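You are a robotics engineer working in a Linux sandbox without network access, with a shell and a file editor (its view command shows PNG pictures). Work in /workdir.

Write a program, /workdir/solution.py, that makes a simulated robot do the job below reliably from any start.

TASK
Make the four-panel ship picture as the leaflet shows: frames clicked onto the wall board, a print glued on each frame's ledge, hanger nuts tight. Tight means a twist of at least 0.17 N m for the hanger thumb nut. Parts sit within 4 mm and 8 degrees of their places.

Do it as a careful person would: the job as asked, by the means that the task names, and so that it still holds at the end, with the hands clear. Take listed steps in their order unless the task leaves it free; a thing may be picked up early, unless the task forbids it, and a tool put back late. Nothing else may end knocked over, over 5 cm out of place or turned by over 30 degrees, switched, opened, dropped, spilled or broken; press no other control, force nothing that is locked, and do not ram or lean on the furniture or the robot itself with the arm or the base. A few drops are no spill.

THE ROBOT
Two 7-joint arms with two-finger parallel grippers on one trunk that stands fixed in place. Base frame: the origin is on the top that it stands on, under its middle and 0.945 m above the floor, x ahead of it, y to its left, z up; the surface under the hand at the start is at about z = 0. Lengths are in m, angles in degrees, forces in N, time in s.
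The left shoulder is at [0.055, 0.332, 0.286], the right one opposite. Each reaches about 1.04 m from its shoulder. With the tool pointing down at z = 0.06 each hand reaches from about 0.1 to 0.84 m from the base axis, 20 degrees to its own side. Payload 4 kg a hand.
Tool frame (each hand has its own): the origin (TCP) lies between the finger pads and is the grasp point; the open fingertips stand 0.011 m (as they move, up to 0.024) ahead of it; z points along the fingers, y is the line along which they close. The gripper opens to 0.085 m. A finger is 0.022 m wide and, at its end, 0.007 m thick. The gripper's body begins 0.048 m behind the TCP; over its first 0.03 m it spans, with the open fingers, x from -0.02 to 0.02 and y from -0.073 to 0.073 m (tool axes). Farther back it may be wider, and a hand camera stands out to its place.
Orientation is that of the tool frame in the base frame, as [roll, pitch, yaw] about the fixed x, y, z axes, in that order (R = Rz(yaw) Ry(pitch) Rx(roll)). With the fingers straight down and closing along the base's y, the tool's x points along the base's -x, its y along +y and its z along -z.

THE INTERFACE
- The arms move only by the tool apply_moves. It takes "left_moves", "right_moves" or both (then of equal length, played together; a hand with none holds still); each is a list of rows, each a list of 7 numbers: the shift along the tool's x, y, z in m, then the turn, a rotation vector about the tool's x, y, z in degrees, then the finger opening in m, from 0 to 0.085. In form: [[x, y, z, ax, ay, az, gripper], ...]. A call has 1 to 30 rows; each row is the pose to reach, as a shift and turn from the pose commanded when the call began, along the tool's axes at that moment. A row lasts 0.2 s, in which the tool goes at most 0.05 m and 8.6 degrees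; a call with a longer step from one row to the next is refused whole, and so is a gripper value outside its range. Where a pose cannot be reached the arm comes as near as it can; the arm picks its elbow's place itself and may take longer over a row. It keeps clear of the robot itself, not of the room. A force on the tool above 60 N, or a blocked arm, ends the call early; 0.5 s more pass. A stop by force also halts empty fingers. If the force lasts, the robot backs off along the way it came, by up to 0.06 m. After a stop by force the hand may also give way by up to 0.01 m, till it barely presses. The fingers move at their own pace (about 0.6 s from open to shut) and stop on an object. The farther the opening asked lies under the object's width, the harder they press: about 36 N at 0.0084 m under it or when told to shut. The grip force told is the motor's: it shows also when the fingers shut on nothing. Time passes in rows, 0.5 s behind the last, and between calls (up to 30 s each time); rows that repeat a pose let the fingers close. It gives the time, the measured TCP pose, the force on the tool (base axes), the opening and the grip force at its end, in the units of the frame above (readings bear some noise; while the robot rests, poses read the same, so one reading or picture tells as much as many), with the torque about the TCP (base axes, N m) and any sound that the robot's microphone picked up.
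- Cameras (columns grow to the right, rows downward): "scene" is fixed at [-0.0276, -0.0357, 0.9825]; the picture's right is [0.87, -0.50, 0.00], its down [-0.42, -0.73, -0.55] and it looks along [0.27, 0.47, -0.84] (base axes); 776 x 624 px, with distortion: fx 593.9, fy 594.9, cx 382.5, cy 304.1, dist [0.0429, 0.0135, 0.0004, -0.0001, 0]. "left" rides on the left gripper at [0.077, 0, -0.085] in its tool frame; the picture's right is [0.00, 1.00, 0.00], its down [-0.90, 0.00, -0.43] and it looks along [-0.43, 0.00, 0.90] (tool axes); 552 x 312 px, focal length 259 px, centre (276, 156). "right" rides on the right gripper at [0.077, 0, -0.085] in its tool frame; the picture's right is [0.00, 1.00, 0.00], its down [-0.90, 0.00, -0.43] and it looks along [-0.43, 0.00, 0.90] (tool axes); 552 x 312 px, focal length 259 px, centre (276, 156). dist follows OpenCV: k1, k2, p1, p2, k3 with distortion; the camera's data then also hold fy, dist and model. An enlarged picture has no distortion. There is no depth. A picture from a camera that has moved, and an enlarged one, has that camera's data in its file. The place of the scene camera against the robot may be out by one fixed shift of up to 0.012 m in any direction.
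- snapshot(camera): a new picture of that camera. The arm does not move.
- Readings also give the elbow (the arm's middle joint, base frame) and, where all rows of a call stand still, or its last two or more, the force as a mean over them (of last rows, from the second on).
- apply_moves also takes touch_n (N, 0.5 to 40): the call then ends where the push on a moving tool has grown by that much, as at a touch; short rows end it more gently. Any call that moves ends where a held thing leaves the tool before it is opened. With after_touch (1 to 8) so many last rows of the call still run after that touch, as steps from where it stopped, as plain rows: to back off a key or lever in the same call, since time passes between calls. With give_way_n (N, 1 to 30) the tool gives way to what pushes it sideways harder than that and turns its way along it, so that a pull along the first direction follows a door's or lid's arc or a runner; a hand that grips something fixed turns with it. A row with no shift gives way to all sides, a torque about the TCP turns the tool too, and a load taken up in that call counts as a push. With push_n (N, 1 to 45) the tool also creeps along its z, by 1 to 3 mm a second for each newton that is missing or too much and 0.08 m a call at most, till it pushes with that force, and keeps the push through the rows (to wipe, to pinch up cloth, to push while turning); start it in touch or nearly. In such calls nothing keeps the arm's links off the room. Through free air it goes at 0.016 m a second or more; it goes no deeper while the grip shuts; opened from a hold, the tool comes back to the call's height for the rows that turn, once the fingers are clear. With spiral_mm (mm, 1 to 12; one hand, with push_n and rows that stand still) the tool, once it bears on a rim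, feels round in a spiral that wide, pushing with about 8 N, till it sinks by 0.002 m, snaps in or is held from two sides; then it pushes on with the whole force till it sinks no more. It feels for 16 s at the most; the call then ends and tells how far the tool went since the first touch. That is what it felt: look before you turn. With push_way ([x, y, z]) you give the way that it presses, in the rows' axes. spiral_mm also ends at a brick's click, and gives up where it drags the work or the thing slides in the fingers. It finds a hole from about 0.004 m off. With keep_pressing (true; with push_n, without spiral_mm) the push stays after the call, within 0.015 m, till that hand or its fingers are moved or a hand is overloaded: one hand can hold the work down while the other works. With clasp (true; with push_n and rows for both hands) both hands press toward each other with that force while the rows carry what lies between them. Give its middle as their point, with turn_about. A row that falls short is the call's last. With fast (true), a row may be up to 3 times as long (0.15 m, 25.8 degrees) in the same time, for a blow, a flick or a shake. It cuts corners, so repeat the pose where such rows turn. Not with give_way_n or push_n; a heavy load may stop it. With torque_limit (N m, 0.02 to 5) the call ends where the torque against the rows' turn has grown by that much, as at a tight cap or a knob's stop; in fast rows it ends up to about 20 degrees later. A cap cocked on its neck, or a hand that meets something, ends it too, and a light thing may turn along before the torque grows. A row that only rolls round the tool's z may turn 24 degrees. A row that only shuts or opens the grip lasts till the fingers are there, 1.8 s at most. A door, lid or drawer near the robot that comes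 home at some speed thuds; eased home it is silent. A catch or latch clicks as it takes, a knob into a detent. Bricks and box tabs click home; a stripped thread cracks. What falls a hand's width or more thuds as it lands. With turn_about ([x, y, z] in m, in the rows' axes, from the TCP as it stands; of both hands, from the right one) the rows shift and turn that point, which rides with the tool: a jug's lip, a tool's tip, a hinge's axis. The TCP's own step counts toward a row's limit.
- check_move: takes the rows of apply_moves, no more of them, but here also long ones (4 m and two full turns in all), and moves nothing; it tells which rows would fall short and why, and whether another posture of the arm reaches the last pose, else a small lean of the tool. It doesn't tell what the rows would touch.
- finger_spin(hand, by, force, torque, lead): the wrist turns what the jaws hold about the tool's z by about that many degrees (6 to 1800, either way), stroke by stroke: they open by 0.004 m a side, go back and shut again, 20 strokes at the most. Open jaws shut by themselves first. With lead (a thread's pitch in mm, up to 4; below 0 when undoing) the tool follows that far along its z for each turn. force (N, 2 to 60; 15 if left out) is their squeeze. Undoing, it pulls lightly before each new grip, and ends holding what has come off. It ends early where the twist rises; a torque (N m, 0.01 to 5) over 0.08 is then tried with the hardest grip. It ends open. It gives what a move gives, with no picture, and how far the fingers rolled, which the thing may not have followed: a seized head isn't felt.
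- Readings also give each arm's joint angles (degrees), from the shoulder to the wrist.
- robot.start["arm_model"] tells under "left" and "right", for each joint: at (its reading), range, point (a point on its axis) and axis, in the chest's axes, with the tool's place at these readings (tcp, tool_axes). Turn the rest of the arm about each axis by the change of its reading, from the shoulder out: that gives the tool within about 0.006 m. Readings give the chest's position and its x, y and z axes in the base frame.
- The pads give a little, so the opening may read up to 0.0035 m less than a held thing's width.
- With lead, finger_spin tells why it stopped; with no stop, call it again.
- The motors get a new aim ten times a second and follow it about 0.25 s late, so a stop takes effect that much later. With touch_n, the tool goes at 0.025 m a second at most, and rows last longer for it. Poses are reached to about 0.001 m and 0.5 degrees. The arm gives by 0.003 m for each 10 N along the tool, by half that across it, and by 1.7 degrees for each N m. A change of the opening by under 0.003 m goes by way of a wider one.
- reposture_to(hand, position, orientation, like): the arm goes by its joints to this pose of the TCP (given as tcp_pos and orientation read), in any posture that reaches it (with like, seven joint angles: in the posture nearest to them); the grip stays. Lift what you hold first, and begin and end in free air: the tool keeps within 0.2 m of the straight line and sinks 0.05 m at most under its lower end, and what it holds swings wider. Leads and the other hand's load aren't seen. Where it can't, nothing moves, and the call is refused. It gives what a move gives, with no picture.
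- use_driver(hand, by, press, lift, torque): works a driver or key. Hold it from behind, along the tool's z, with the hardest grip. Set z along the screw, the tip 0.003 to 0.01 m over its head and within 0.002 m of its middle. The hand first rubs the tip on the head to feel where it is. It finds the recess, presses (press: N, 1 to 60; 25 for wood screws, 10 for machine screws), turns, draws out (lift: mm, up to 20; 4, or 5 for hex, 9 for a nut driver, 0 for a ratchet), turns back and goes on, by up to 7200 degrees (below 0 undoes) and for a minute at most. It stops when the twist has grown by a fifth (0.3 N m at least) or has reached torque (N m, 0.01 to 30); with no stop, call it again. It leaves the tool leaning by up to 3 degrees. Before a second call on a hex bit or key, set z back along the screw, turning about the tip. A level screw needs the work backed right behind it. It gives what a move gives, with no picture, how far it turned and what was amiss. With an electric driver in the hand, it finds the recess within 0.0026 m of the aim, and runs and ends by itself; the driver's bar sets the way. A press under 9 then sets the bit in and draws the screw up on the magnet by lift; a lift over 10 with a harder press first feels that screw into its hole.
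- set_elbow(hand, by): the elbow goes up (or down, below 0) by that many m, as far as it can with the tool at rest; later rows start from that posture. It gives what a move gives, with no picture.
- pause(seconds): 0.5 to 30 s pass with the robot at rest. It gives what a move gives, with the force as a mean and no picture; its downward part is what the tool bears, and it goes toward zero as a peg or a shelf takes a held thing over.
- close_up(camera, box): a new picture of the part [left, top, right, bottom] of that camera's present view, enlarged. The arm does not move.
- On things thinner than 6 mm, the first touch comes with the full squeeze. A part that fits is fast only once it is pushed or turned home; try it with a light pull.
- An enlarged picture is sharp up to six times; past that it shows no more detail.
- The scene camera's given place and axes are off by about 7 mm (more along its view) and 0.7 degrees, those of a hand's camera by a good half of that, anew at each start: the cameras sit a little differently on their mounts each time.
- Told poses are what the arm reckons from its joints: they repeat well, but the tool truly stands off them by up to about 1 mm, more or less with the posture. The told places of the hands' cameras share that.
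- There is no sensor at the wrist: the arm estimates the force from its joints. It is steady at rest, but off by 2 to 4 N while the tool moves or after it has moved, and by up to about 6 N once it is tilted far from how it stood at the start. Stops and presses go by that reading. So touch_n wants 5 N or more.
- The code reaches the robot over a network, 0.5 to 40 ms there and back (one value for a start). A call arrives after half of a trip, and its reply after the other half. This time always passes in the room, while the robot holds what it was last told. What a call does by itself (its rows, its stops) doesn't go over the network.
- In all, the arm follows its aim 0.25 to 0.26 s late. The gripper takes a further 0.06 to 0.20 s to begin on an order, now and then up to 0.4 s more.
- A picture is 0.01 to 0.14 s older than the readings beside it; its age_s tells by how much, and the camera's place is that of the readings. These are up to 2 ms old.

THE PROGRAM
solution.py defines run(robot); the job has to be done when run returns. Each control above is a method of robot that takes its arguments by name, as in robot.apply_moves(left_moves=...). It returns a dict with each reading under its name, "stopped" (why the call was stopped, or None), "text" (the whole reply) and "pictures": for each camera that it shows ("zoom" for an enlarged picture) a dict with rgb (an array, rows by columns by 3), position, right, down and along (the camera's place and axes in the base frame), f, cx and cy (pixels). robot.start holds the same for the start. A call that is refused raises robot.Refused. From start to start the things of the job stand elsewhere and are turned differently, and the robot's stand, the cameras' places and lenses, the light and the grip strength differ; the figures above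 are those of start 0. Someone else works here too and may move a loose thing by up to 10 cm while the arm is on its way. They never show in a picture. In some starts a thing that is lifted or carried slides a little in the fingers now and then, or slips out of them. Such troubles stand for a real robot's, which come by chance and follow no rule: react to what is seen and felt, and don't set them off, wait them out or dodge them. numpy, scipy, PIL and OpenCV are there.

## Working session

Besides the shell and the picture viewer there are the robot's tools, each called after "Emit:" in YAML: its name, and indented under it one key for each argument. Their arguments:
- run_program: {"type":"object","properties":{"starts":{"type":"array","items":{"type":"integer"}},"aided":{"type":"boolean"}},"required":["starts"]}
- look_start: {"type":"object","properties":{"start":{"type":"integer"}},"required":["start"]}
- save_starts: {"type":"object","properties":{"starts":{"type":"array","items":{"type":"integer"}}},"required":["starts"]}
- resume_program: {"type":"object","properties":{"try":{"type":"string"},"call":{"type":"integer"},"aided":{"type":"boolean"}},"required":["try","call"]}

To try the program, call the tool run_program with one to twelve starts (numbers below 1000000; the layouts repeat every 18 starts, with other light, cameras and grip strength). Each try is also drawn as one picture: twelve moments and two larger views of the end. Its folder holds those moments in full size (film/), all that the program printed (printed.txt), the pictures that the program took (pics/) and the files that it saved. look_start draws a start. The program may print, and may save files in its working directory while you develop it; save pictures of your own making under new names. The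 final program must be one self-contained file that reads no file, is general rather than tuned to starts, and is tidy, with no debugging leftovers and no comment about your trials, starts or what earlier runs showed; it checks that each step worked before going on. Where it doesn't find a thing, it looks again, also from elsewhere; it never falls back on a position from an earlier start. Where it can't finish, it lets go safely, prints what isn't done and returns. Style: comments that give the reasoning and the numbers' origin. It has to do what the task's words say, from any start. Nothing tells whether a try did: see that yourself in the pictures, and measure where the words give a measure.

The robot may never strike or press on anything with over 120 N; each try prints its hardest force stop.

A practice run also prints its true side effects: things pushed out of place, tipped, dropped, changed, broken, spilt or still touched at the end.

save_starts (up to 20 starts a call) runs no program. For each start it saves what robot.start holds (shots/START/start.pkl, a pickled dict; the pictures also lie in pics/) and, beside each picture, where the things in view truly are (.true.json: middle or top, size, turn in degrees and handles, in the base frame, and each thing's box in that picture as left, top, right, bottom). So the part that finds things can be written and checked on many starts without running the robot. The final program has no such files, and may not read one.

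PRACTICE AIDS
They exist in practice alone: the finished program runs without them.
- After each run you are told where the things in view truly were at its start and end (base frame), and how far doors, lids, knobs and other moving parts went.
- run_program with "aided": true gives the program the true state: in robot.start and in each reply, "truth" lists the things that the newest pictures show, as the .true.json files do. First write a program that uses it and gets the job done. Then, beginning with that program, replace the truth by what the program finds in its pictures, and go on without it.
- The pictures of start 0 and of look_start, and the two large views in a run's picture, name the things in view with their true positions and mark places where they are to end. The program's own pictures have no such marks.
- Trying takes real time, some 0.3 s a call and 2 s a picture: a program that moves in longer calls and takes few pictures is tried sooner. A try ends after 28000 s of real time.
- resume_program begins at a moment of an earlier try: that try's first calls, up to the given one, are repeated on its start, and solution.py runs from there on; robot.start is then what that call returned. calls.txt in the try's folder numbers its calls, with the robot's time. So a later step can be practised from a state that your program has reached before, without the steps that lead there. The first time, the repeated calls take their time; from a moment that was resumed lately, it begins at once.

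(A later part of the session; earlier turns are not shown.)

```bash
cd /workdir; cat src/60_move.py; cat src/30_arm.py
```

```text
# ---------------------------------------------------------------- taking things and putting them down

# width is the thing's, wide the opening before, shut the one asked for: the pads press with 4 N for each
# mm of the difference. poses are the tool's choices in the thing's frame. Only a final grip can mount it.
Grip = namedtuple("Grip", "width wide shut poses costs final")
Plan = namedtuple("Plan", "cost arm grip pose joints", defaults=(np.inf, None, None, None, None))
TILT_COST = 0.02  # for each degree squared; a plain move across the bench costs about 10
REGRIP_COST = 25


def pinch(kind, widths, tips, bearings, spots, most_tilt, final=True, cost=0):
    """Grips from above, with the fingertips that high over the thing's underside.

    Close to the arm's foot and far from it the hand has to tilt about the line that it closes along.
    Then the lower corners of its 22 mm wide fingertips take that height, and move toward the spot.
    """
    poses, costs = [], []
    for bearing, spot, tilt in itertools.product(bearings, spots, range(-most_tilt, most_tilt + 1, 12)):
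        lean = np.sin(np.radians(tilt))
        poses.append(shift(0, spot, tips - kind.size[2] / 2) @ turn("z", bearing)
                     @ shift(-0.016 * lean, 0, 0.011 * abs(lean)) @ turn("y", tilt) @ shift(z=tip_ahead(widths[0])) @ DOWN)
        costs.append(cost + TILT_COST * tilt ** 2 + 200 * abs(spot) * final)
    return Grip(*widths, np.array(poses), np.array(costs), final)


ACROSS, ALONG = (90, 270), (0, 180)
SIDE = shift(z=-0.0025) @ turn("y", 60) @ DOWN  # the bottle's body, with the wrist well over the bench
GRIPS = {
    # Frames take the hardest grip, which clicks them home; a far one is first drawn near by an end wall.
    FRAME: [pinch(FRAME, (0.073, 0.082, 0.0), 0.011, ACROSS, (0, 0.02, -0.02), 36),
            pinch(FRAME, (0.014, 0.04, 0.0), 0.004, ALONG, (0.067, -0.067), 24, False)],
    # Prints and hangers are thin: the fingertips go nearly to their undersides, or past them on the print rest.
    PRINT: [pinch(PRINT, (0.058, 0.07, 0.054), -0.007, ACROSS, (0, 0.025, -0.025), 24),
            pinch(PRINT, (0.058, 0.07, 0.054), 0.0004, ACROSS, (0, 0.025, -0.025), 36, cost=15)],
    HANGER: [pinch(HANGER, (0.022, 0.036, 0.016), 0.0004, ACROSS, (0, 0.01, -0.01), 48),
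             pinch(HANGER, (0.052, 0.066, 0.046), 0.0004, ALONG, (0,), 48, False)],
    NUT: [pinch(NUT, (0.024, 0.038, 0.018), 0.003, range(15, 360, 30), (0,), 48)],
    BOTTLE: [Grip(0.038, 0.07, 0.0325, turn("z", range(0, 360, 15)) @ SIDE, np.zeros(24), True)],
}


class Mover:
    """Takes things up, carries them and puts them down, with whichever arm does it best."""

    def __init__(self, robot):
        self.room = Room()
        self.arms = [Arm(robot, side, self.room) for side in ("left", "right")]
        self.scout = Scout(self.room)
        self.fitted = {}  # the parts that are on the board, and their poses in its frame

    def choose(self, kind, near, name=None):
        """The loose thing of that kind and name that lies nearest to a pose."""
        def loose(things, name=None):
            return [t for t in things if t.kind is kind and t not in self.fitted and name in (None, t.name)]

        lost = loose(self.scout.lost, name)
        for thing in loose(self.room.things):
            if thing.doubtful:
                self.scout.seek(thing)
        for thing in lost + [Thing(kind, shift(*near[:2, 3], kind.size[2] / 2))]:
            if not loose(self.room.things, name):
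                self.scout.seek(thing)
        if not loose(self.room.things, name):
            for thing in loose(self.room.things):  # it may go by a wrong name: all are looked at afresh
                thing.doubtful, thing.marks, thing.motifs = True, [], Counter()
            raise Trouble("the %s is not to be found" % (name or kind.name))
        return min(loose(self.room.things, name), key=lambda t: gap(t.pose, near))

    def landings(self, arm, thing, grip, pose, targets):
        """Costs, and joints over each target, for a thing that is held with the tool at that pose in its frame."""
        tools = np.asarray(targets) @ pose
        skip = self.room.under(thing, targets[0]) + list(self.fitted) + [arm.other]
        return arm.postures(np.stack([LIFT @ tools, tools, tools @ BACK], 1), grip.wide, skip=skip)

    def plan(self, thing, pose, targets, final=True, arms=None):
        """The cheapest way to take the thing from that pose to one of the targets."""
        options, best = [], Plan()
        for arm, grip in itertools.product(arms or self.arms, GRIPS[thing.kind]):
            if grip.final or not final:
                tools, under = pose @ grip.poses, self.room.under(thing, pose)
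                costs, joints = arm.postures(np.stack([tools @ BACK, tools, LIFT @ tools], 1), grip.wide,
                                             skip=under + [arm.other])
                costs += grip.costs + arm.other.cost_of_parking
                tips = fingertips(tools, grip.wide, grip.width)
                room = [tips[..., 2]] + [to_box(tips, t.pose, t.size) for t in under if t is not thing]
                costs[np.min(room, (0, 2)) < -0.0015] = np.inf
                options += [Plan(cost, arm, grip, *rest) for cost, *rest in zip(costs, grip.poses, joints)]
        for option in sorted(options, key=lambda option: option.cost):
            if option.cost >= best.cost:
                break
            cost = option.cost + self.landings(option.arm, thing, option.grip, option.pose, targets)[0].min()
            best = option._replace(cost=cost) if cost < best.cost else best
        return best

    def spots(self, thing, *near):
        """Free places on the bench, each with the poses that the thing can have there; nearest first.

        They lie among the job's things, since nothing is known of the bench beyond them.
        """
        others = [t for t in self.room.things if t is not thing]
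        hull = cv2.convexHull(np.float32([pose[:2, 3] for pose in self.scout.extent]))
        corners = np.c_[thing.kind.loops[0][0], np.zeros(len(thing.kind.loops[0][0]))]
        outline = np.vstack([corners + part * (np.roll(corners, 1, 0) - corners) for part in np.arange(0, 1, 0.2)])
        turns = turn("z", range(0, max(thing.kind.period, 30), 30))
        places = [shift(x, self.scout.middle + y, thing.size[2] / 2)
                  for x in np.arange(0, 0.6, 0.02) for y in np.arange(-0.6, 0.6, 0.02)]
        spots = []
        for place in sorted(places, key=lambda place: sum(gap(place, pose) for pose in near)):
            # A hand points straight down from 0.24 to 0.73 from its arm's foot.
            reach = min(gap(place, shift(*arm.chain.foot)) for arm in self.arms)
            if (0.26 < reach < 0.68 and cv2.pointPolygonTest(hull, tuple(place[:2, 3]), False) > 0
                    and all(gap(place, spot[0]) > 0.08 for spot in spots) and len(spots) < 10):
                points = np.array([carry(place @ each, np.vstack([outline, outline / 2])) for each in turns])
                free = np.min([to_box(points, t.pose, t.size) for t in others] + [self.room.distance(points, [thing])], (0, 2))
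                if free.max() > 0.025:
                    spots.append(place @ turns[free > 0.02])
        return spots

    def reach_for(self, thing, plan):
        """Brings the open fingers round the thing as planned, after two looks on the way down."""
        arm, matches = plan.arm, []
        if not np.isfinite(plan.cost):
            raise Trouble("the %s is out of reach" % thing.name)
        thing.doubtful = True
        arm.other.park()
        arm.grip(plan.grip.wide)
        arm.travel(plan.joints)
        for back, reach in ((BACK, 0.006), (shift(z=-0.03), 0.002))[:1 if thing.kind is BOTTLE else 2]:
            arm.line(thing.pose @ plan.pose @ back)
            view = arm.picture(thing.kind, thing.pose)
            found, pose, share = view.locate(thing, thing.pose, reach, RESTING, self.room.over(thing))
            if share < SURE or gap(pose, thing.pose) > 0.015:
                raise Trouble("the %s is not where it was" % thing.name)
            matches += found
            thing.pose = Scout.settle(thing, matches, adjust(matches, pose, LOOSE))
            thing.learn(view)
        if arm.creep(thing.pose @ plan.pose) > 0.002:
            raise Trouble("the fingers met something by the %s" % thing.name)

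    def pick(self, thing, plan):
        arm, grip = plan.arm, plan.grip
        self.reach_for(thing, plan)
        arm.grip(grip.shut)
        if not arm.holds(grip):
            raise Trouble("the %s is not between the fingers" % thing.name)
        self.room.things.remove(thing)
        arm.held, arm.hold, thing.pose = thing, grip, inverse(arm.pose) @ thing.pose
        thing.pose[1, 3] = inverse(plan.pose)[1, 3]  # the fingers centre it
        arm.lift()
        return arm

    def carry_to(self, arm, targets):
        """Takes the held thing over the handiest of the targets; gives the number of that one."""
        costs, joints = self.landings(arm, arm.held, arm.hold, inverse(arm.held.pose), targets)
        if not np.isfinite(costs.min()):
            raise Trouble("the %s cannot be brought to its place in this grip" % arm.held.name)
        arm.travel(joints[costs.argmin()])
        return costs.argmin()

    def release(self, arm, opening):
        thing, arm.held = arm.held, None
        thing.pose = arm.pose @ thing.pose
        self.room.things.append(thing)
        arm.grip(opening)

    def set_down(self, arm, targets):
        target = targets[self.carry_to(arm, targets)]
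        tool = target @ inverse(arm.held.pose)
        arm.creep(shift(z=-0.02) @ tool)
        thing = arm.held
        self.release(arm, arm.hold.wide)
        thing.pose, thing.doubtful = target, False
        arm.back_off()

    def fetch(self, thing, targets):
        """Gets the thing into a hand that can bring it to a target, by way of a free spot if that is handier."""
        plan = self.plan(thing, thing.pose, targets)
        for spot in self.spots(thing, thing.pose, targets[0]) if plan.cost > 2 * REGRIP_COST else ():
            onward = np.array([self.plan(thing, pose, targets).cost for pose in spot])
            spot = spot[onward < min(onward.min() + 10, REGRIP_COST * 2)]
            first = self.plan(thing, thing.pose, spot, False) if len(spot) else Plan()
            if first.cost + onward.min() < plan.cost:
                self.set_down(self.pick(thing, first), spot)
                plan = self.plan(thing, thing.pose, targets)
                break
        return self.pick(thing, plan)


# ---------------------------------------------------------------- moving an arm

OPEN = 0.085
BACK = shift(z=-0.08)  # the tool comes to a thing, and leaves it, along its own axis
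LIFT = shift(z=0.06)  # what it holds goes straight up and down
WORK_MARGIN = 0.009  # free distance asked of a working pose
WAY_MARGIN = 0.025  # and of the way there
CAMERA = shift(0.077, 0, -0.0844) @ turn("y", -25.5) @ turn("z", 90)  # in the tool frame
JOINT_WEIGHTS = np.array([1, 1, 1, 1, 0.6, 0.8, 0.4])  # what a degree of each joint costs


class Arm:
    def __init__(self, robot, side, room):
        self.robot, self.side, self.room = robot, side, room
        self.chain = Chain(robot.start, side)
        outward = np.sign(self.chain.foot[1])
        self.home = np.array([70 * outward, -5, 0, 100, 0, 85, 70 * outward]) * self.chain.signs
        self.mount = np.eye(4)  # where the camera truly sits, from where it is told to
        self.tint = None  # the bench's colour in that camera
        self.held = None  # the thing between the fingers; its pose is then given in the tool frame
        self.hold = None  # the Grip that it is held in
        self.bias = np.zeros(3)  # from the TCP as it is read to where the camera's told place has it
        self.read(robot.start)
        self.aim = self.pose  # the pose last commanded: rows count from it
        self.order = OPEN  # the opening last commanded
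        room.arms.append(self)

    def read(self, reply):
        rotation = Rotation.from_euler("xyz", reply[self.side + "_orientation"], degrees=True)
        self.pose = pose_of(reply[self.side + "_tcp_pos"] + self.bias, rotation.as_matrix())
        self.joints = np.array(reply[self.side + "_joint angles"], float)
        self.opening = reply[self.side + "_gripper_width"]
        self.squeeze = reply[self.side + "_grip_force"]
        self.text = reply["text"]
        return reply

    @property
    def other(self):
        return next(arm for arm in self.room.arms if arm is not self)

    @property
    def load(self):
        return NO_LOAD if self.held is None else box_balls(self.held.pose, self.held.size)

    @property
    def cost_of_parking(self):
        return 0.03 * np.abs(self.joints - self.home) @ JOINT_WEIGHTS

    def capsules(self, joints):
        places, tool = (a[0] for a in self.chain.forward(joints))
        return ((places[0] * [1, 1, 0], places[1], 0.055), (places[1], places[3], 0.07),
                (places[3], places[5], 0.07), (places[5], tool[:3, 3], 0.11))

    def postures(self, poses, opening=OPEN, load=NO_LOAD, skip=()):
        """Rates m sequences of k tool poses (m, k, 4, 4) that are to be gone through in line.

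        Gives each one's cost (inf if it cannot be done) and the best joints for its first pose.
        """
        poses = np.asarray(poses)
        elbows, flips = np.repeat(Chain.ELBOWS, 2), np.tile([1.0, -1.0], len(Chain.ELBOWS))
        joints = self.chain.solve(poses[:, None], elbows[:, None], flips[:, None])
        slack = self.chain.slack(joints).min(-1)
        good = slack > 4
        good &= (np.abs(np.diff(np.nan_to_num(joints), axis=2)) < 70).all((2, 3))
        free = np.zeros(good.shape)
        if good.any():
            free[good] = self.room.clearance(self, joints[good].reshape(-1, 7), hand_balls(opening, load),
                                             True, skip).reshape(good.sum(), -1).min(1)
        way = np.abs(np.nan_to_num(joints[:, :, 0]) - self.joints) @ JOINT_WEIGHTS
        cost = (0.03 * way + 0.08 * np.abs(elbows) + 0.6 * np.maximum(15 - slack, 0)
                + 500 * np.maximum(WAY_MARGIN - free, 0))
        cost[~good | (free < WORK_MARGIN)] = np.inf
        best, each = cost.argmin(1), np.arange(len(poses))
        return cost[each, best], joints[each, best, 0]

    def route(self, goal):
        """Postures between which straight moves of the joints lead to the goal in free air."""
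        balls = hand_balls(self.opening, self.load)
        start = self.joints
        ends = np.minimum(self.room.clearance(self, [start, goal], balls) - 0.003, WAY_MARGIN)

        def free(froms, tos):
            # Near either end the way may be as tight as that end is.
            part = np.linspace(0, 1, 26)[:, None]
            joints = (froms[:, None] + part * (tos - froms)[:, None]).reshape(-1, 7)
            eased = [e + 0.001 * np.maximum(np.abs(joints - q).max(1) - 8, 0)
                     for e, q in zip(ends, (start, goal))]
            need = np.minimum(np.minimum(*eased), WAY_MARGIN)
            return (self.room.clearance(self, joints, balls) >= need).reshape(len(froms), -1).all(1)

        def length(a, b):
            return norm((a - b) * JOINT_WEIGHTS)

        if free(start[None], goal[None])[0]:
            return [goal]
        random = np.random.default_rng(0)
        for spread in (12, 25, 45, 70):
            vias = start + random.random((150, 1)) * (goal - start) + random.normal(0, spread, (150, 7))
            vias = np.clip(vias, self.chain.limits[:, 0] + 8, self.chain.limits[:, 1] - 8)
            vias = vias[(self.room.clearance(self, vias, balls) > WAY_MARGIN) & (vias[:, 3] > 20)]
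            if not len(vias):
                continue
            out = free(np.tile(start, (len(vias), 1)), vias)
            home = free(vias, np.tile(goal, (len(vias), 1)))
            if (out & home).any():
                return [min(vias[out & home], key=lambda v: length(start, v) + length(v, goal)), goal]
            pairs = sorted(itertools.product(vias[out], vias[home]),
                           key=lambda p: length(start, p[0]) + length(*p) + length(p[1], goal))[:200]
            if pairs:
                joined = free(*np.swapaxes(pairs, 0, 1))
                if joined.any():
                    return [*pairs[joined.argmax()], goal]
        raise Trouble("no free way for the %s arm" % self.side)

    def hop(self, goal):
        """One straight move of the joints, halved while it is more than reposture_to takes."""
        part = np.linspace(0, 1, 13)[:, None]
        tool = self.chain.forward(self.joints + part * (goal - self.joints))[1]
        path = tool[:, :3, 3]
        bulge = norm(path - path[0] - part * (path[-1] - path[0])).max()
        sag = min(path[0, 2], path[-1, 2]) - path[:, 2].min()
        size = np.abs((goal - self.joints) * JOINT_WEIGHTS).max()
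        if bulge < 0.12 and sag < 0.03 and size < 75:
            try:
                angles = Rotation.from_matrix(tool[-1, :3, :3]).as_euler("xyz", degrees=True)
                reply = self.read(self.robot.reposture_to(
                    hand=self.side, position=(path[-1] - self.bias).tolist(),
                    orientation=angles.tolist(), like=goal.tolist()))
            except self.robot.Refused as refusal:
                if size < 15:
                    raise Trouble("a move of the %s arm was refused: %s" % (self.side, refusal))
            else:
                self.aim = self.pose if reply["stopped"] else tool[-1]
                if reply["stopped"]:
                    raise Trouble("the %s arm was stopped: %s" % (self.side, reply["stopped"]))
                return
        self.hop((self.joints + goal) / 2)
        self.hop(goal)

    def travel(self, goal):
        """Goes to a posture; fingers and load first come straight up from between the things."""
        balls = hand_balls(self.opening, self.load)
        lowest = (carry(self.pose, balls[:, :3])[:, 2] - balls[:, 3]).min()
        if lowest < Room.CLUTTER:
            self.line(shift(z=Room.CLUTTER + 0.02 - lowest) @ self.aim)
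        if np.abs(goal - self.joints).max() > 0.3:
            for joints in self.route(goal):
                self.hop(joints)

    def rows(self, rows, **options):
        """Plays rows; gives why they were stopped, if they were."""
        reply = self.read(self.robot.apply_moves(**{self.side + "_moves": rows}, **options))
        self.order = rows[-1][6]
        if reply["stopped"] or "push_n" in options or "out of reach" in self.text:
            self.aim = self.pose
        else:
            last = Rotation.from_rotvec(rows[-1][3:6], degrees=True).as_matrix()
            self.aim = self.aim @ pose_of(rows[-1][:3], last)
        return reply["stopped"]

    def line(self, pose=None, opening=None, step=0.03, rest=0, **options):
        """Takes the tool straight to a pose. With options a stop is told, otherwise it is trouble."""
        pose = self.aim if pose is None else pose
        opening = self.order if opening is None else opening
        while True:
            move = inverse(self.aim) @ pose
            whole = np.r_[move[:3, 3], rotvec_of(move)]
            count = int(max(norm(whole[:3]) / step, norm(whole[3:]) / 8) + 1)
            rows = [[*(whole * min((i + 1) / count, 1)).tolist(), float(opening)]
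                    for i in range(count + rest)]
            stopped = self.rows(rows[:30], **options)
            if stopped and not options:
                raise Trouble("the %s arm was stopped: %s" % (self.side, stopped))
            if stopped or len(rows) <= 30 or "out of reach" in self.text:
                return stopped

    def through(self, poses, **options):
        """Plays up to 30 poses, a row each."""
        moves = inverse(self.aim) @ poses
        return self.rows([[*move[:3, 3].tolist(), *rotvec_of(move).tolist(), self.order] for move in moves], **options)

    def creep(self, pose, force=6):
        """Goes slowly toward a pose; gives by how much it fell short, because it touched something."""
        stopped = self.line(pose, step=0.004, touch_n=force)
        if stopped and "as was asked" not in stopped:
            raise Trouble("the %s arm was stopped: %s" % (self.side, stopped))
        return norm((self.pose - pose)[:3, 3]) if stopped else 0.0

    def true_up(self, pose):
        """Friction leaves the tool up to 1 mm and half a degree off its aim; aims past the pose by that."""
        for _ in range(2):
            miss = inverse(self.pose) @ pose
            if gap(self.pose, pose) > 0.0005 or norm(rotvec_of(miss)) > 0.4:
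                self.line(self.aim @ miss)

    def grip(self, opening):
        self.line(opening=opening)

    def holds(self, grip):
        """Whether the fingers have stopped on something as wide as the grip expects. The pads give 3.5 mm."""
        return max(grip.shut + 0.001, grip.width - 0.004) < self.opening < grip.width + 0.003

    def lift(self):
        self.line(LIFT @ self.aim)

    def press(self, force, pose=None, rest=0):
        """Bears straight down with a force, on the spot or along the way to a pose."""
        self.line(pose, step=0.001, rest=rest, push_n=force, push_way=(-self.pose[2, :3]).tolist())

    def back_off(self):
        self.line(self.aim @ BACK)

    def park(self):
        """Folds the arm up on its own side, where it hides nothing and hinders nobody."""
        if np.abs(self.joints - self.home).max() > 10:
            self.travel(self.home)

    def picture(self, kind=None, pose=None):
        """A view through the hand camera; enlarged, if a thing is given, to that and 10 mm round it."""
        whole = self.robot.start["pictures"][self.side]
        size = frame = np.array(whole["rgb"].shape[1::-1])
        if kind is not None:
            corners = np.array(list(itertools.product((-1, 1), repeat=3))) * (kind.size / 2 + [0.01, 0.01, 0])
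            seen = carry(inverse(self.pose @ CAMERA @ self.mount) @ pose, corners)
            pixels = np.clip(frame / 2 + whole["f"] * seen[:, :2] / np.maximum(seen[:, 2:], 0.01), 0, frame)
            size = np.clip((np.ptp(pixels, axis=0) / frame).max(), 1 / 6, 1) * frame
        if size[0] > 0.9 * frame[0]:
            view = View(self.robot.snapshot(camera=self.side)["pictures"][self.side], self)
        else:
            corner = np.clip((pixels.min(0) + pixels.max(0) - size) / 2, 0, frame - size)
            box = np.rint([*corner, *(corner + size)]).astype(int).tolist()
            view = View(self.robot.close_up(camera=self.side, box=box)["pictures"]["zoom"], self)
        self.bias += 0.25 * (view.tool - self.pose)[:3, 3]
        self.pose = view.tool
        return view
```

```bash
cd /workdir; cat src/70_job.py
```

```text
# ---------------------------------------------------------------- the job

TRIES = 8  # for each step
# How a part goes on the board: its y there, the height of its middle and its choice of turns; the height of
# what then lies under the fingers; from how far above it is pushed home, and how hard; how far off it may look.
Seat = namedtuple("Seat", "y height turns floor clear force slack")
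SEATS = {
    # The clips give way at about 10 N.
    FRAME: Seat(SLOT_Y, 0.025, (0, 180), 0.014, 0.012, 18, 0),
    # The fingers come down on the frame's rim; from there the print sinks to the ledge.
    PRINT: Seat(SLOT_Y, 0.0338, (0,), 0.036, 0.008, 6, 0.008),
    # The middle hole, 4 mm off the hanger's middle, goes over the stud, the small one over the pin.
    HANGER: Seat(STUD_Y + 0.004, 0.016, (0,), 0.014, 0.022, 6, 0.0035),
    # The nut slides over the stud's tip till it meets the thread, 6 mm above the hanger.
    NUT: Seat(STUD_Y, 0.031, range(0, 360, 30), 0.018, 0.012, 6, 0.004),
}
# Where a part does not go home, it is offered again this far off: its chamfers catch within 1.5 mm.
NUDGES = 0.0012 * np.array([[0, 0], [0, 0], [1, 0], [-1, 0], [0, 1], [0, -1]])
# The bottle is taken by its side, and glue comes out with the nozzle down; a second hand takes it by the foot.
FOOT_GRIP = Grip(0.038, 0.06, 0.0325, shift(z=-0.0505) @ turn("z", (90, -90)), np.zeros(2), True)
SIDE_GRIP = GRIPS[BOTTLE][0]._replace(poses=SIDE[None])
NOZZLE = 0.113  # ahead of the TCP in the foot grip
DABS = list(itertools.product((-0.0265, 0.0265), (-0.045, 0, 0.045)))  # on a frame's long ledges
NUT_TURNS = 6  # the thread's pitch is 1 mm


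def on_board(x, y, height):
    """Pose in the board's frame; height counts from the bench."""
    return shift(x, y, height - BOARD.size[2] / 2)


def framed(slots):
    """The board with frames on it: they hide much of it, but their edges serve as well."""
    frames = [(rectangle(0.073, 0.148, x, SLOT_Y), 0.036, 0.014) for x in slots]
    rims = [(rectangle(0.061, 0.136, x, SLOT_Y)[::-1], 0.036, None) for x in slots]
    return Kind(BOARD.name, BOARD.size, 360, wooden, BOARD.loops + frames, rims, faintest=0.4)


class Job(Mover):
    def __init__(self, robot):
        super().__init__(robot)
        self.scene = robot.start["pictures"]["scene"]
        self.board = self.gluer = self.bottle_home = None
        self.glued = set()
        self.parts = {}  # (kind, x on the board): the part fitted there

    def steps(self):
        """(what, how, ...) in the leaflet's order."""
        steps = [("look the bench over", self.survey)]
        steps += [("click on frame %d" % (i + 1), self.mount, FRAME, x) for i, x in enumerate(SLOTS)]
        steps += [("glue the ledges", self.glue), ("put the glue back", self.put_bottle_back)]
        for name, x in zip(PRINTS, SLOTS):
            steps += [("lay the " + name, self.mount, PRINT, x, name), ("press the " + name, self.press_print, x)]
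        steps += [("put on hanger %d" % (i + 1), self.mount, HANGER, x) for i, x in enumerate(STUDS)]
        for i, x in enumerate(STUDS):
            steps += [("put on nut %d" % (i + 1), self.mount, NUT, x), ("tighten nut %d" % (i + 1), self.tighten, x)]
        return steps

    def attempt(self, what, how, *args):
        for tried in range(TRIES):
            try:
                if tried:
                    self.recover()
                how(*args)
                return True
            except Exception as trouble:  # also a refused call, or a fit that finds nothing to work on
                print("%s: %s" % (what, trouble))
        return False

    def recover(self):
        """Empties both hands and takes them up from the work."""
        for arm in self.arms:
            arm.line(rest=3)
            if arm.held is not None and not arm.holds(arm.hold):
                thing, arm.held = arm.held, None
                thing.pose, thing.doubtful = arm.pose @ thing.pose, True
                thing.pose = flat(*thing.pose[:2, 3], thing.size[2] / 2, yaw_of(thing.pose))
                self.room.things.append(thing)
            if arm.held is None and arm.squeeze > 3:
                arm.grip(min(arm.opening + 0.01, OPEN))
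            if arm.held is None and arm.pose[2, 3] < 0.09:
                arm.back_off()
        for arm in self.arms:
            if arm.held is not None and arm.held.kind is BOTTLE:
                self.put_bottle_back()
            elif arm.held is not None:
                self.set_down(arm, np.concatenate(self.spots(arm.held, arm.pose)[:3]))

    def survey(self):
        self.scout.survey(self.scene)
        self.board = next(thing for thing in self.room.things if thing.kind is BOARD)

    # ------------------------------------------------------------ putting parts on the board

    def see_board(self):
        """Measures the board anew, with an empty hand: each click and each turn shifts it a little."""
        board = self.board
        arm, _ = self.scout.look(board.pose[:3, 3], 0.36)
        view = arm.picture(board.kind, board.pose)
        _, pose, share = view.match(board.kind, board.pose, 0.008, SLIDING, self.room.over(board))
        if share > CLEAR and board not in self.scout.lost:
            board.pose = pose
        elif not self.scout.seek(board):
            raise Trouble("the wall board is not to be seen")
        for part, place in self.fitted.items():
            part.pose = board.pose @ place

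    def board_from(self, arm):
        """The board's pose as it shows from close by, which shares the arm's error.

        The hand's load hides much, so what is known of the board's place counts a good deal.
        """
        board = self.board
        _, pose, share = arm.picture().match(board.kind, board.pose, 0.001, SLIDING / 10, self.room.over(board))
        return pose if share > CLEAR else board.pose

    def see_load(self, arm):
        """Measures how the held part sits. Its height and tilt are only believed if it has clearly slid."""
        part = arm.held
        view = arm.picture(part.kind, arm.pose @ part.pose)
        view.load, guess = [], view.tool @ part.pose
        pads = part.pose[[0, 2, 1], :3]  # it slides in the plane of the pads
        near = view.locate(part, guess, 0.003, plane=pads)
        far = view.locate(part, guess, min(0.015, part.kind.radius / 3), plane=pads)
        far = view.locate(part, far[1], 0.003, plane=pads)
        matches, pose, share = near if near[2] > far[2] - 0.1 else far
        if share < SURE:
            raise Trouble("the %s does not show in the fingers" % part.name)
        change = inverse(guess) @ pose
        if abs(change[2, 3]) < 0.0015 and tilt_of(change) < (2 if part.kind.radius > 0.05 else 5):
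            pose = adjust(matches, guess, SLIDING)
        part.pose = inverse(view.tool) @ pose

    def offer(self, part, places):
        """Brings a part to one of its places on the board and pushes it down there; gives the arm."""
        seat = SEATS[part.kind]
        arm = self.fetch(part, self.board.pose @ places)
        place = places[self.carry_to(arm, self.board.pose @ places)]
        for nudge_by in NUDGES:
            target = shift(*nudge_by) @ self.board_from(arm) @ place
            self.see_load(arm)
            tool = target @ inverse(part.pose)
            tool[2, 3] += max(seat.floor - fingertips(tool, arm.hold.width)[:, 2].min(), 0)
            arm.creep(shift(z=seat.clear) @ tool)
            arm.true_up(shift(z=seat.clear) @ tool)
            arm.creep(shift(z=-seat.clear - 0.006) @ arm.aim, seat.force)
            if part.kind is FRAME and "snap" not in arm.text:
                arm.press(25, rest=5)
            # A frame is heard to click. Any other part that is caught stands 5 mm high or more.
            if "snap" in arm.text if part.kind is FRAME else abs(arm.pose[2, 3] - tool[2, 3]) < 0.0028:
                return arm
            arm.line(LIFT @ tool)
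        raise Trouble("the %s does not go home" % part.name)

    def sits(self, part, place):
        miss = inverse(self.board.pose @ place) @ part.pose
        return (norm(miss[:3, 3]) < SEATS[part.kind].slack and tilt_of(miss) < 10
                and (part.kind is NUT or abs(yaw_of(miss)) < 8))

    def count_in(self, part, place):
        self.fitted[part], self.parts[part.kind, place[0, 3]] = place, part
        part.pose = self.board.pose @ place
        if part.kind is FRAME:
            self.board.kind = framed([x for kind, x in self.parts if kind is FRAME])

    def mount(self, kind, x, name=None):
        """Puts a part on the board, at x along it, and looks whether it stays there when it is let go."""
        if (kind, x) in self.parts:
            return
        places = on_board(x, SEATS[kind].y, SEATS[kind].height) @ turn("z", SEATS[kind].turns)
        self.see_board()
        part = self.choose(kind, self.board.pose @ places[0], name)
        if not self.sits(part, places[0]):
            arm = self.offer(part, places)
            self.release(arm, arm.hold.width + 0.005)  # between two frames there is no room for more
            if kind is FRAME:
                self.count_in(part, places[0])
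            arm.back_off()
            part.pose = self.board.pose @ places[0]
            if kind is not FRAME and self.scout.inspect(part) and not self.sits(part, places[0]):
                part.doubtful = True
                raise Trouble("the %s does not sit in its place" % part.name)
        self.count_in(part, places[0])

    def feel(self, part, opening):
        """Sets the fingertips on a part's top and gives the arm, and how much higher that is than it should be."""
        grip = pinch(part.kind, (opening,) * 3, part.size[2], range(0, 360, 30), (0,), 48)
        tools, plans = part.pose @ grip.poses, []
        for arm in self.arms:
            costs, joints = arm.postures(np.stack([LIFT @ tools, tools], 1), opening,
                                         skip=[self.board, *self.fitted, arm.other])
            costs += grip.costs + arm.other.cost_of_parking
            plans.append(Plan(costs.min(), arm, grip, tools[costs.argmin()], joints[costs.argmin()]))
        cost, arm, _, tool, joints = min(plans, key=lambda plan: plan.cost)
        if not np.isfinite(cost):
            raise Trouble("the %s is out of reach" % part.name)
        arm.other.park()
        arm.travel(joints)
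        arm.line(shift(z=0.012) @ tool, opening)
        arm.creep(shift(z=-0.006) @ tool)
        return arm, arm.pose[2, 3] - tool[2, 3]

    def press_print(self, x):
        """Presses a print onto its glue. One that is felt to lie on the rim is drawn to the frame's middle."""
        part = self.parts[PRINT, x]
        arm, high = self.feel(part, 0.036)
        if high > 0.002:
            arm.lift()
            self.see_board()
            seat = part.pose
            self.scout.inspect(part)
            seen, part.pose = flat(*part.pose[:2, 3], seat[2, 3], yaw_of(part.pose)), seat
            arm, _ = self.feel(part, 0.036)
            arm.press(5, seat @ inverse(seen) @ arm.aim)
            arm.lift()
            raise Trouble("the %s lay %.1f mm high" % (part.name, 1000 * high))
        arm.press(10, rest=10)
        arm.lift()

    def turning_plan(self, nut):
        """How the nut is best turned, in strokes as long as wrist and room allow; and their length."""
        grip, plans = GRIPS[NUT][0], []
        for arm, stroke in itertools.product(self.arms, (150, 120, 90, 60)):
            tools = nut.pose @ turn("z", np.arange(0, -stroke - 1, -15)) @ grip.poses[:, None]
            costs, joints = arm.postures(np.concatenate([LIFT @ tools[:, :1], tools], 1), grip.wide,
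                                         skip=[self.board, *self.fitted, arm.other])
            costs += grip.costs + arm.other.cost_of_parking + 2000 / stroke
            plans.append((Plan(costs.min(), arm, grip, grip.poses[costs.argmin()], joints[costs.argmin()]), stroke))
        return min(plans, key=lambda plan: plan[0].cost)

    def tighten(self, x):
        """Runs the nut down, then turns on with the hardest grip till the pads slip on it.

        The arm's reading of the twist errs by more than the 0.17 N m that is asked for, but slipping can be
        felt: the nut's corners then force the fingers open by up to 1.8 mm. That takes 0.3 N m or more.
        """
        nut = self.parts[NUT, x]
        self.see_board()
        seat = nut.pose
        if not (self.scout.inspect(nut) and gap(nut.pose, seat) < 0.003):
            nut.pose = seat
        nut.pose = flat(*nut.pose[:2, 3], 0.018 + NUT.size[2] / 2, yaw_of(seat))  # where it ends, on the hanger
        (cost, arm, grip, pose, joints), stroke = self.turning_plan(nut)
        if not np.isfinite(cost):
            raise Trouble("no hand can turn the nut")
        arm.other.park()
        arm.grip(grip.wide)
        arm.travel(joints)
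        if arm.creep(nut.pose @ pose) > 0.002:
            raise Trouble("the fingers met something by the nut")

        def sweep(angles):
            """Clockwise about the stud, and down with its pitch. Gives the fingers' opening at the end."""
            if arm.through([nut.pose @ flat(0, 0, -angle / 360000, -angle) @ pose for angle in angles]):
                raise Trouble("the hand was stopped by the nut")
            return arm.opening

        angles, slipped = np.linspace(0, stroke, stroke // 8 + 2), False
        for turned in np.arange(0, NUT_TURNS + 3, stroke / 360):
            nearly_down = turned + stroke / 360 > NUT_TURNS - 0.3
            arm.grip(0.0 if nearly_down else grip.shut)
            if not arm.holds(grip):
                raise Trouble("the nut is not between the fingers")
            least = arm.opening
            for steps in angles[1:, None] if nearly_down else [angles[1:]]:
                least = min(least, sweep(steps))
                slipped = nearly_down and arm.opening > least + 0.0007  # two steps of the reading
                if slipped:
                    break
            arm.grip(grip.wide)
            if slipped:
                break
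            sweep(angles[-2::-1])
        else:
            raise Trouble("the nut does not get tight")
        arm.lift()
        arm, high = self.feel(nut, 0.01)
        arm.lift()
        if high > 0.002:
            raise Trouble("the nut is stuck %.1f mm over the hanger" % (1000 * high))

    # ------------------------------------------------------------ gluing

    def hand_over(self, giver, grip):
        """The other hand takes the bottle in that grip, in free air between the arms; the nozzle points sideways."""
        bottle, taker, far = giver.held, giver.other, shift(z=-0.13)
        outward = np.sign(self.gluer.other.chain.foot[1])
        meetings = np.array([shift(x, y, z) @ turn("z", outward * bearing) @ turn("y", dip) @ turn("z", roll)
                             for x, y, z, bearing, dip, roll in itertools.product(
                                 (0.3, 0.38), (-0.05, 0.05), (0.25, 0.35), (60, 90, 120), (90, 115), (140, 180, 220))])
        tools = meetings @ inverse(bottle.pose)
        costs, giving = giver.postures(np.stack([tools, tools @ far], 1), grip.wide, skip=[taker])
        plans = []
        for pose in grip.poses:
            more, taking = taker.postures(np.stack([meetings @ pose @ far, meetings @ pose], 1), grip.wide, skip=[giver])
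            best = (costs + more).argmin()
            plans.append((costs[best] + more[best], pose, giving[best], taking[best]))
        cost, pose, giving, taking = min(plans, key=lambda plan: plan[0])
        if not np.isfinite(cost):
            raise Trouble("the hands find no place to meet")
        giver.travel(giving)
        taker.grip(grip.wide)
        taker.travel(taking)
        taker.line(giver.pose @ bottle.pose @ pose @ shift(z=-0.05))
        if taker.creep(giver.pose @ bottle.pose @ pose, 8) < 0.003:
            taker.grip(grip.shut)
        if not taker.holds(grip):
            taker.grip(grip.wide)
            taker.line(taker.aim @ far)
            taker.park()
            raise Trouble("the %s hand did not get the bottle" % taker.side)
        taker.held, taker.hold, bottle.pose, giver.held = bottle, grip, inverse(pose), None
        giver.grip(giver.hold.wide)
        giver.line(giver.aim @ far)
        giver.park()

    def nozzle_plan(self, arm, x):
        """How the arm best holds the nozzle to a frame's ledges: pose is that of the tool at the frame's middle.

        The fingers centre the bottle along the line that they close along, so that should cross the ledge.
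        """
        choices = list(itertools.product(range(0, 360, 45), (0, 15, -15, 30, -30)))
        poses = np.array([turn("z", b) @ turn("y", tilt) @ shift(z=NOZZLE) @ DOWN for b, tilt in choices])
        points = [on_board(x, SLOT_Y, 0.09)] + [on_board(x + u, SLOT_Y + v, 0.031) for u, v in DABS]
        costs, joints = arm.postures(self.board.pose @ points @ poses[:, None], FOOT_GRIP.width, skip=[arm.other])
        costs += [10 * abs(np.cos(np.radians(b))) + 2 * TILT_COST * tilt ** 2 for b, tilt in choices]
        return Plan(costs.min(), arm, FOOT_GRIP, poses[costs.argmin()], joints[costs.argmin()])

    def glue(self):
        self.see_board()
        bottle = self.choose(BOTTLE, self.board.pose)
        plans = [self.plan(bottle, bottle.pose, [bottle.pose], arms=[arm.other]) for arm in self.arms]
        costs = [plan.cost + sum(self.nozzle_plan(arm, x).cost for x in SLOTS) for arm, plan in zip(self.arms, plans)]
        if not np.isfinite(min(costs)):
            raise Trouble("the glue cannot be brought to the frames")
        arm = self.gluer = self.arms[np.argmin(costs)]
        plan = plans[np.argmin(costs)]
        bottle.pose = bottle.pose @ plan.pose @ inverse(SIDE)  # it is round: count its turn from the grip
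        try:
            self.pick(bottle, plan._replace(pose=SIDE))
        finally:
            if self.bottle_home is None and arm.other.held is bottle:
                self.bottle_home = level(inverse(LIFT) @ arm.other.aim @ bottle.pose)
        self.hand_over(arm.other, FOOT_GRIP)
        for x in SLOTS:
            if x not in self.glued:
                self.dab(arm, x)
                self.glued.add(x)

    def dab(self, arm, x):
        """The nozzle leaves a dab wherever it touches; each touch also tells how far it stands out."""
        plan = self.nozzle_plan(arm, x)
        arm.travel(plan.joints)
        board = self.board_from(arm)
        tools = [board @ on_board(x + u, SLOT_Y + v, 0.031) @ plan.pose for u, v in DABS]
        tools.sort(key=lambda tool: -tool[:3, 3] @ tool[:3, 0])  # toward the camera's side first
        out = 0.0
        for tool in tools:
            arm.line(tool @ shift(z=-0.018 - out))
            if not arm.creep(tool @ shift(z=0.012), 5):
                raise Trouble("the nozzle missed the ledge")
            out = max((inverse(arm.pose) @ tool)[2, 3], 0)
            arm.line(tool @ shift(z=-0.018 - out))
        arm.line(LIFT @ (tools[-1] + tools[-2]) / 2)
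        frame = board @ on_board(x, SLOT_Y, 0.025)
        if arm.picture(FRAME, frame).dabs(frame) < 2:  # the bottle hides the others
            raise Trouble("no glue shows on the ledge")

    def put_bottle_back(self):
        if self.gluer.held is not None:
            self.hand_over(self.gluer, SIDE_GRIP)
        if self.gluer.other.held is not None:
            self.set_down(self.gluer.other, [self.bottle_home])

    def clear_hands(self):
        self.recover()
        for arm in self.arms:
            arm.park()


def run(robot):
    job = Job(robot)
    steps = job.steps()
    while steps and job.attempt(*steps[0]):
        steps.pop(0)
    job.attempt("clear the hands", job.clear_hands)
    print("Not done: " + "; ".join(step[0] for step in steps) if steps else "The ship picture is finished.")
```

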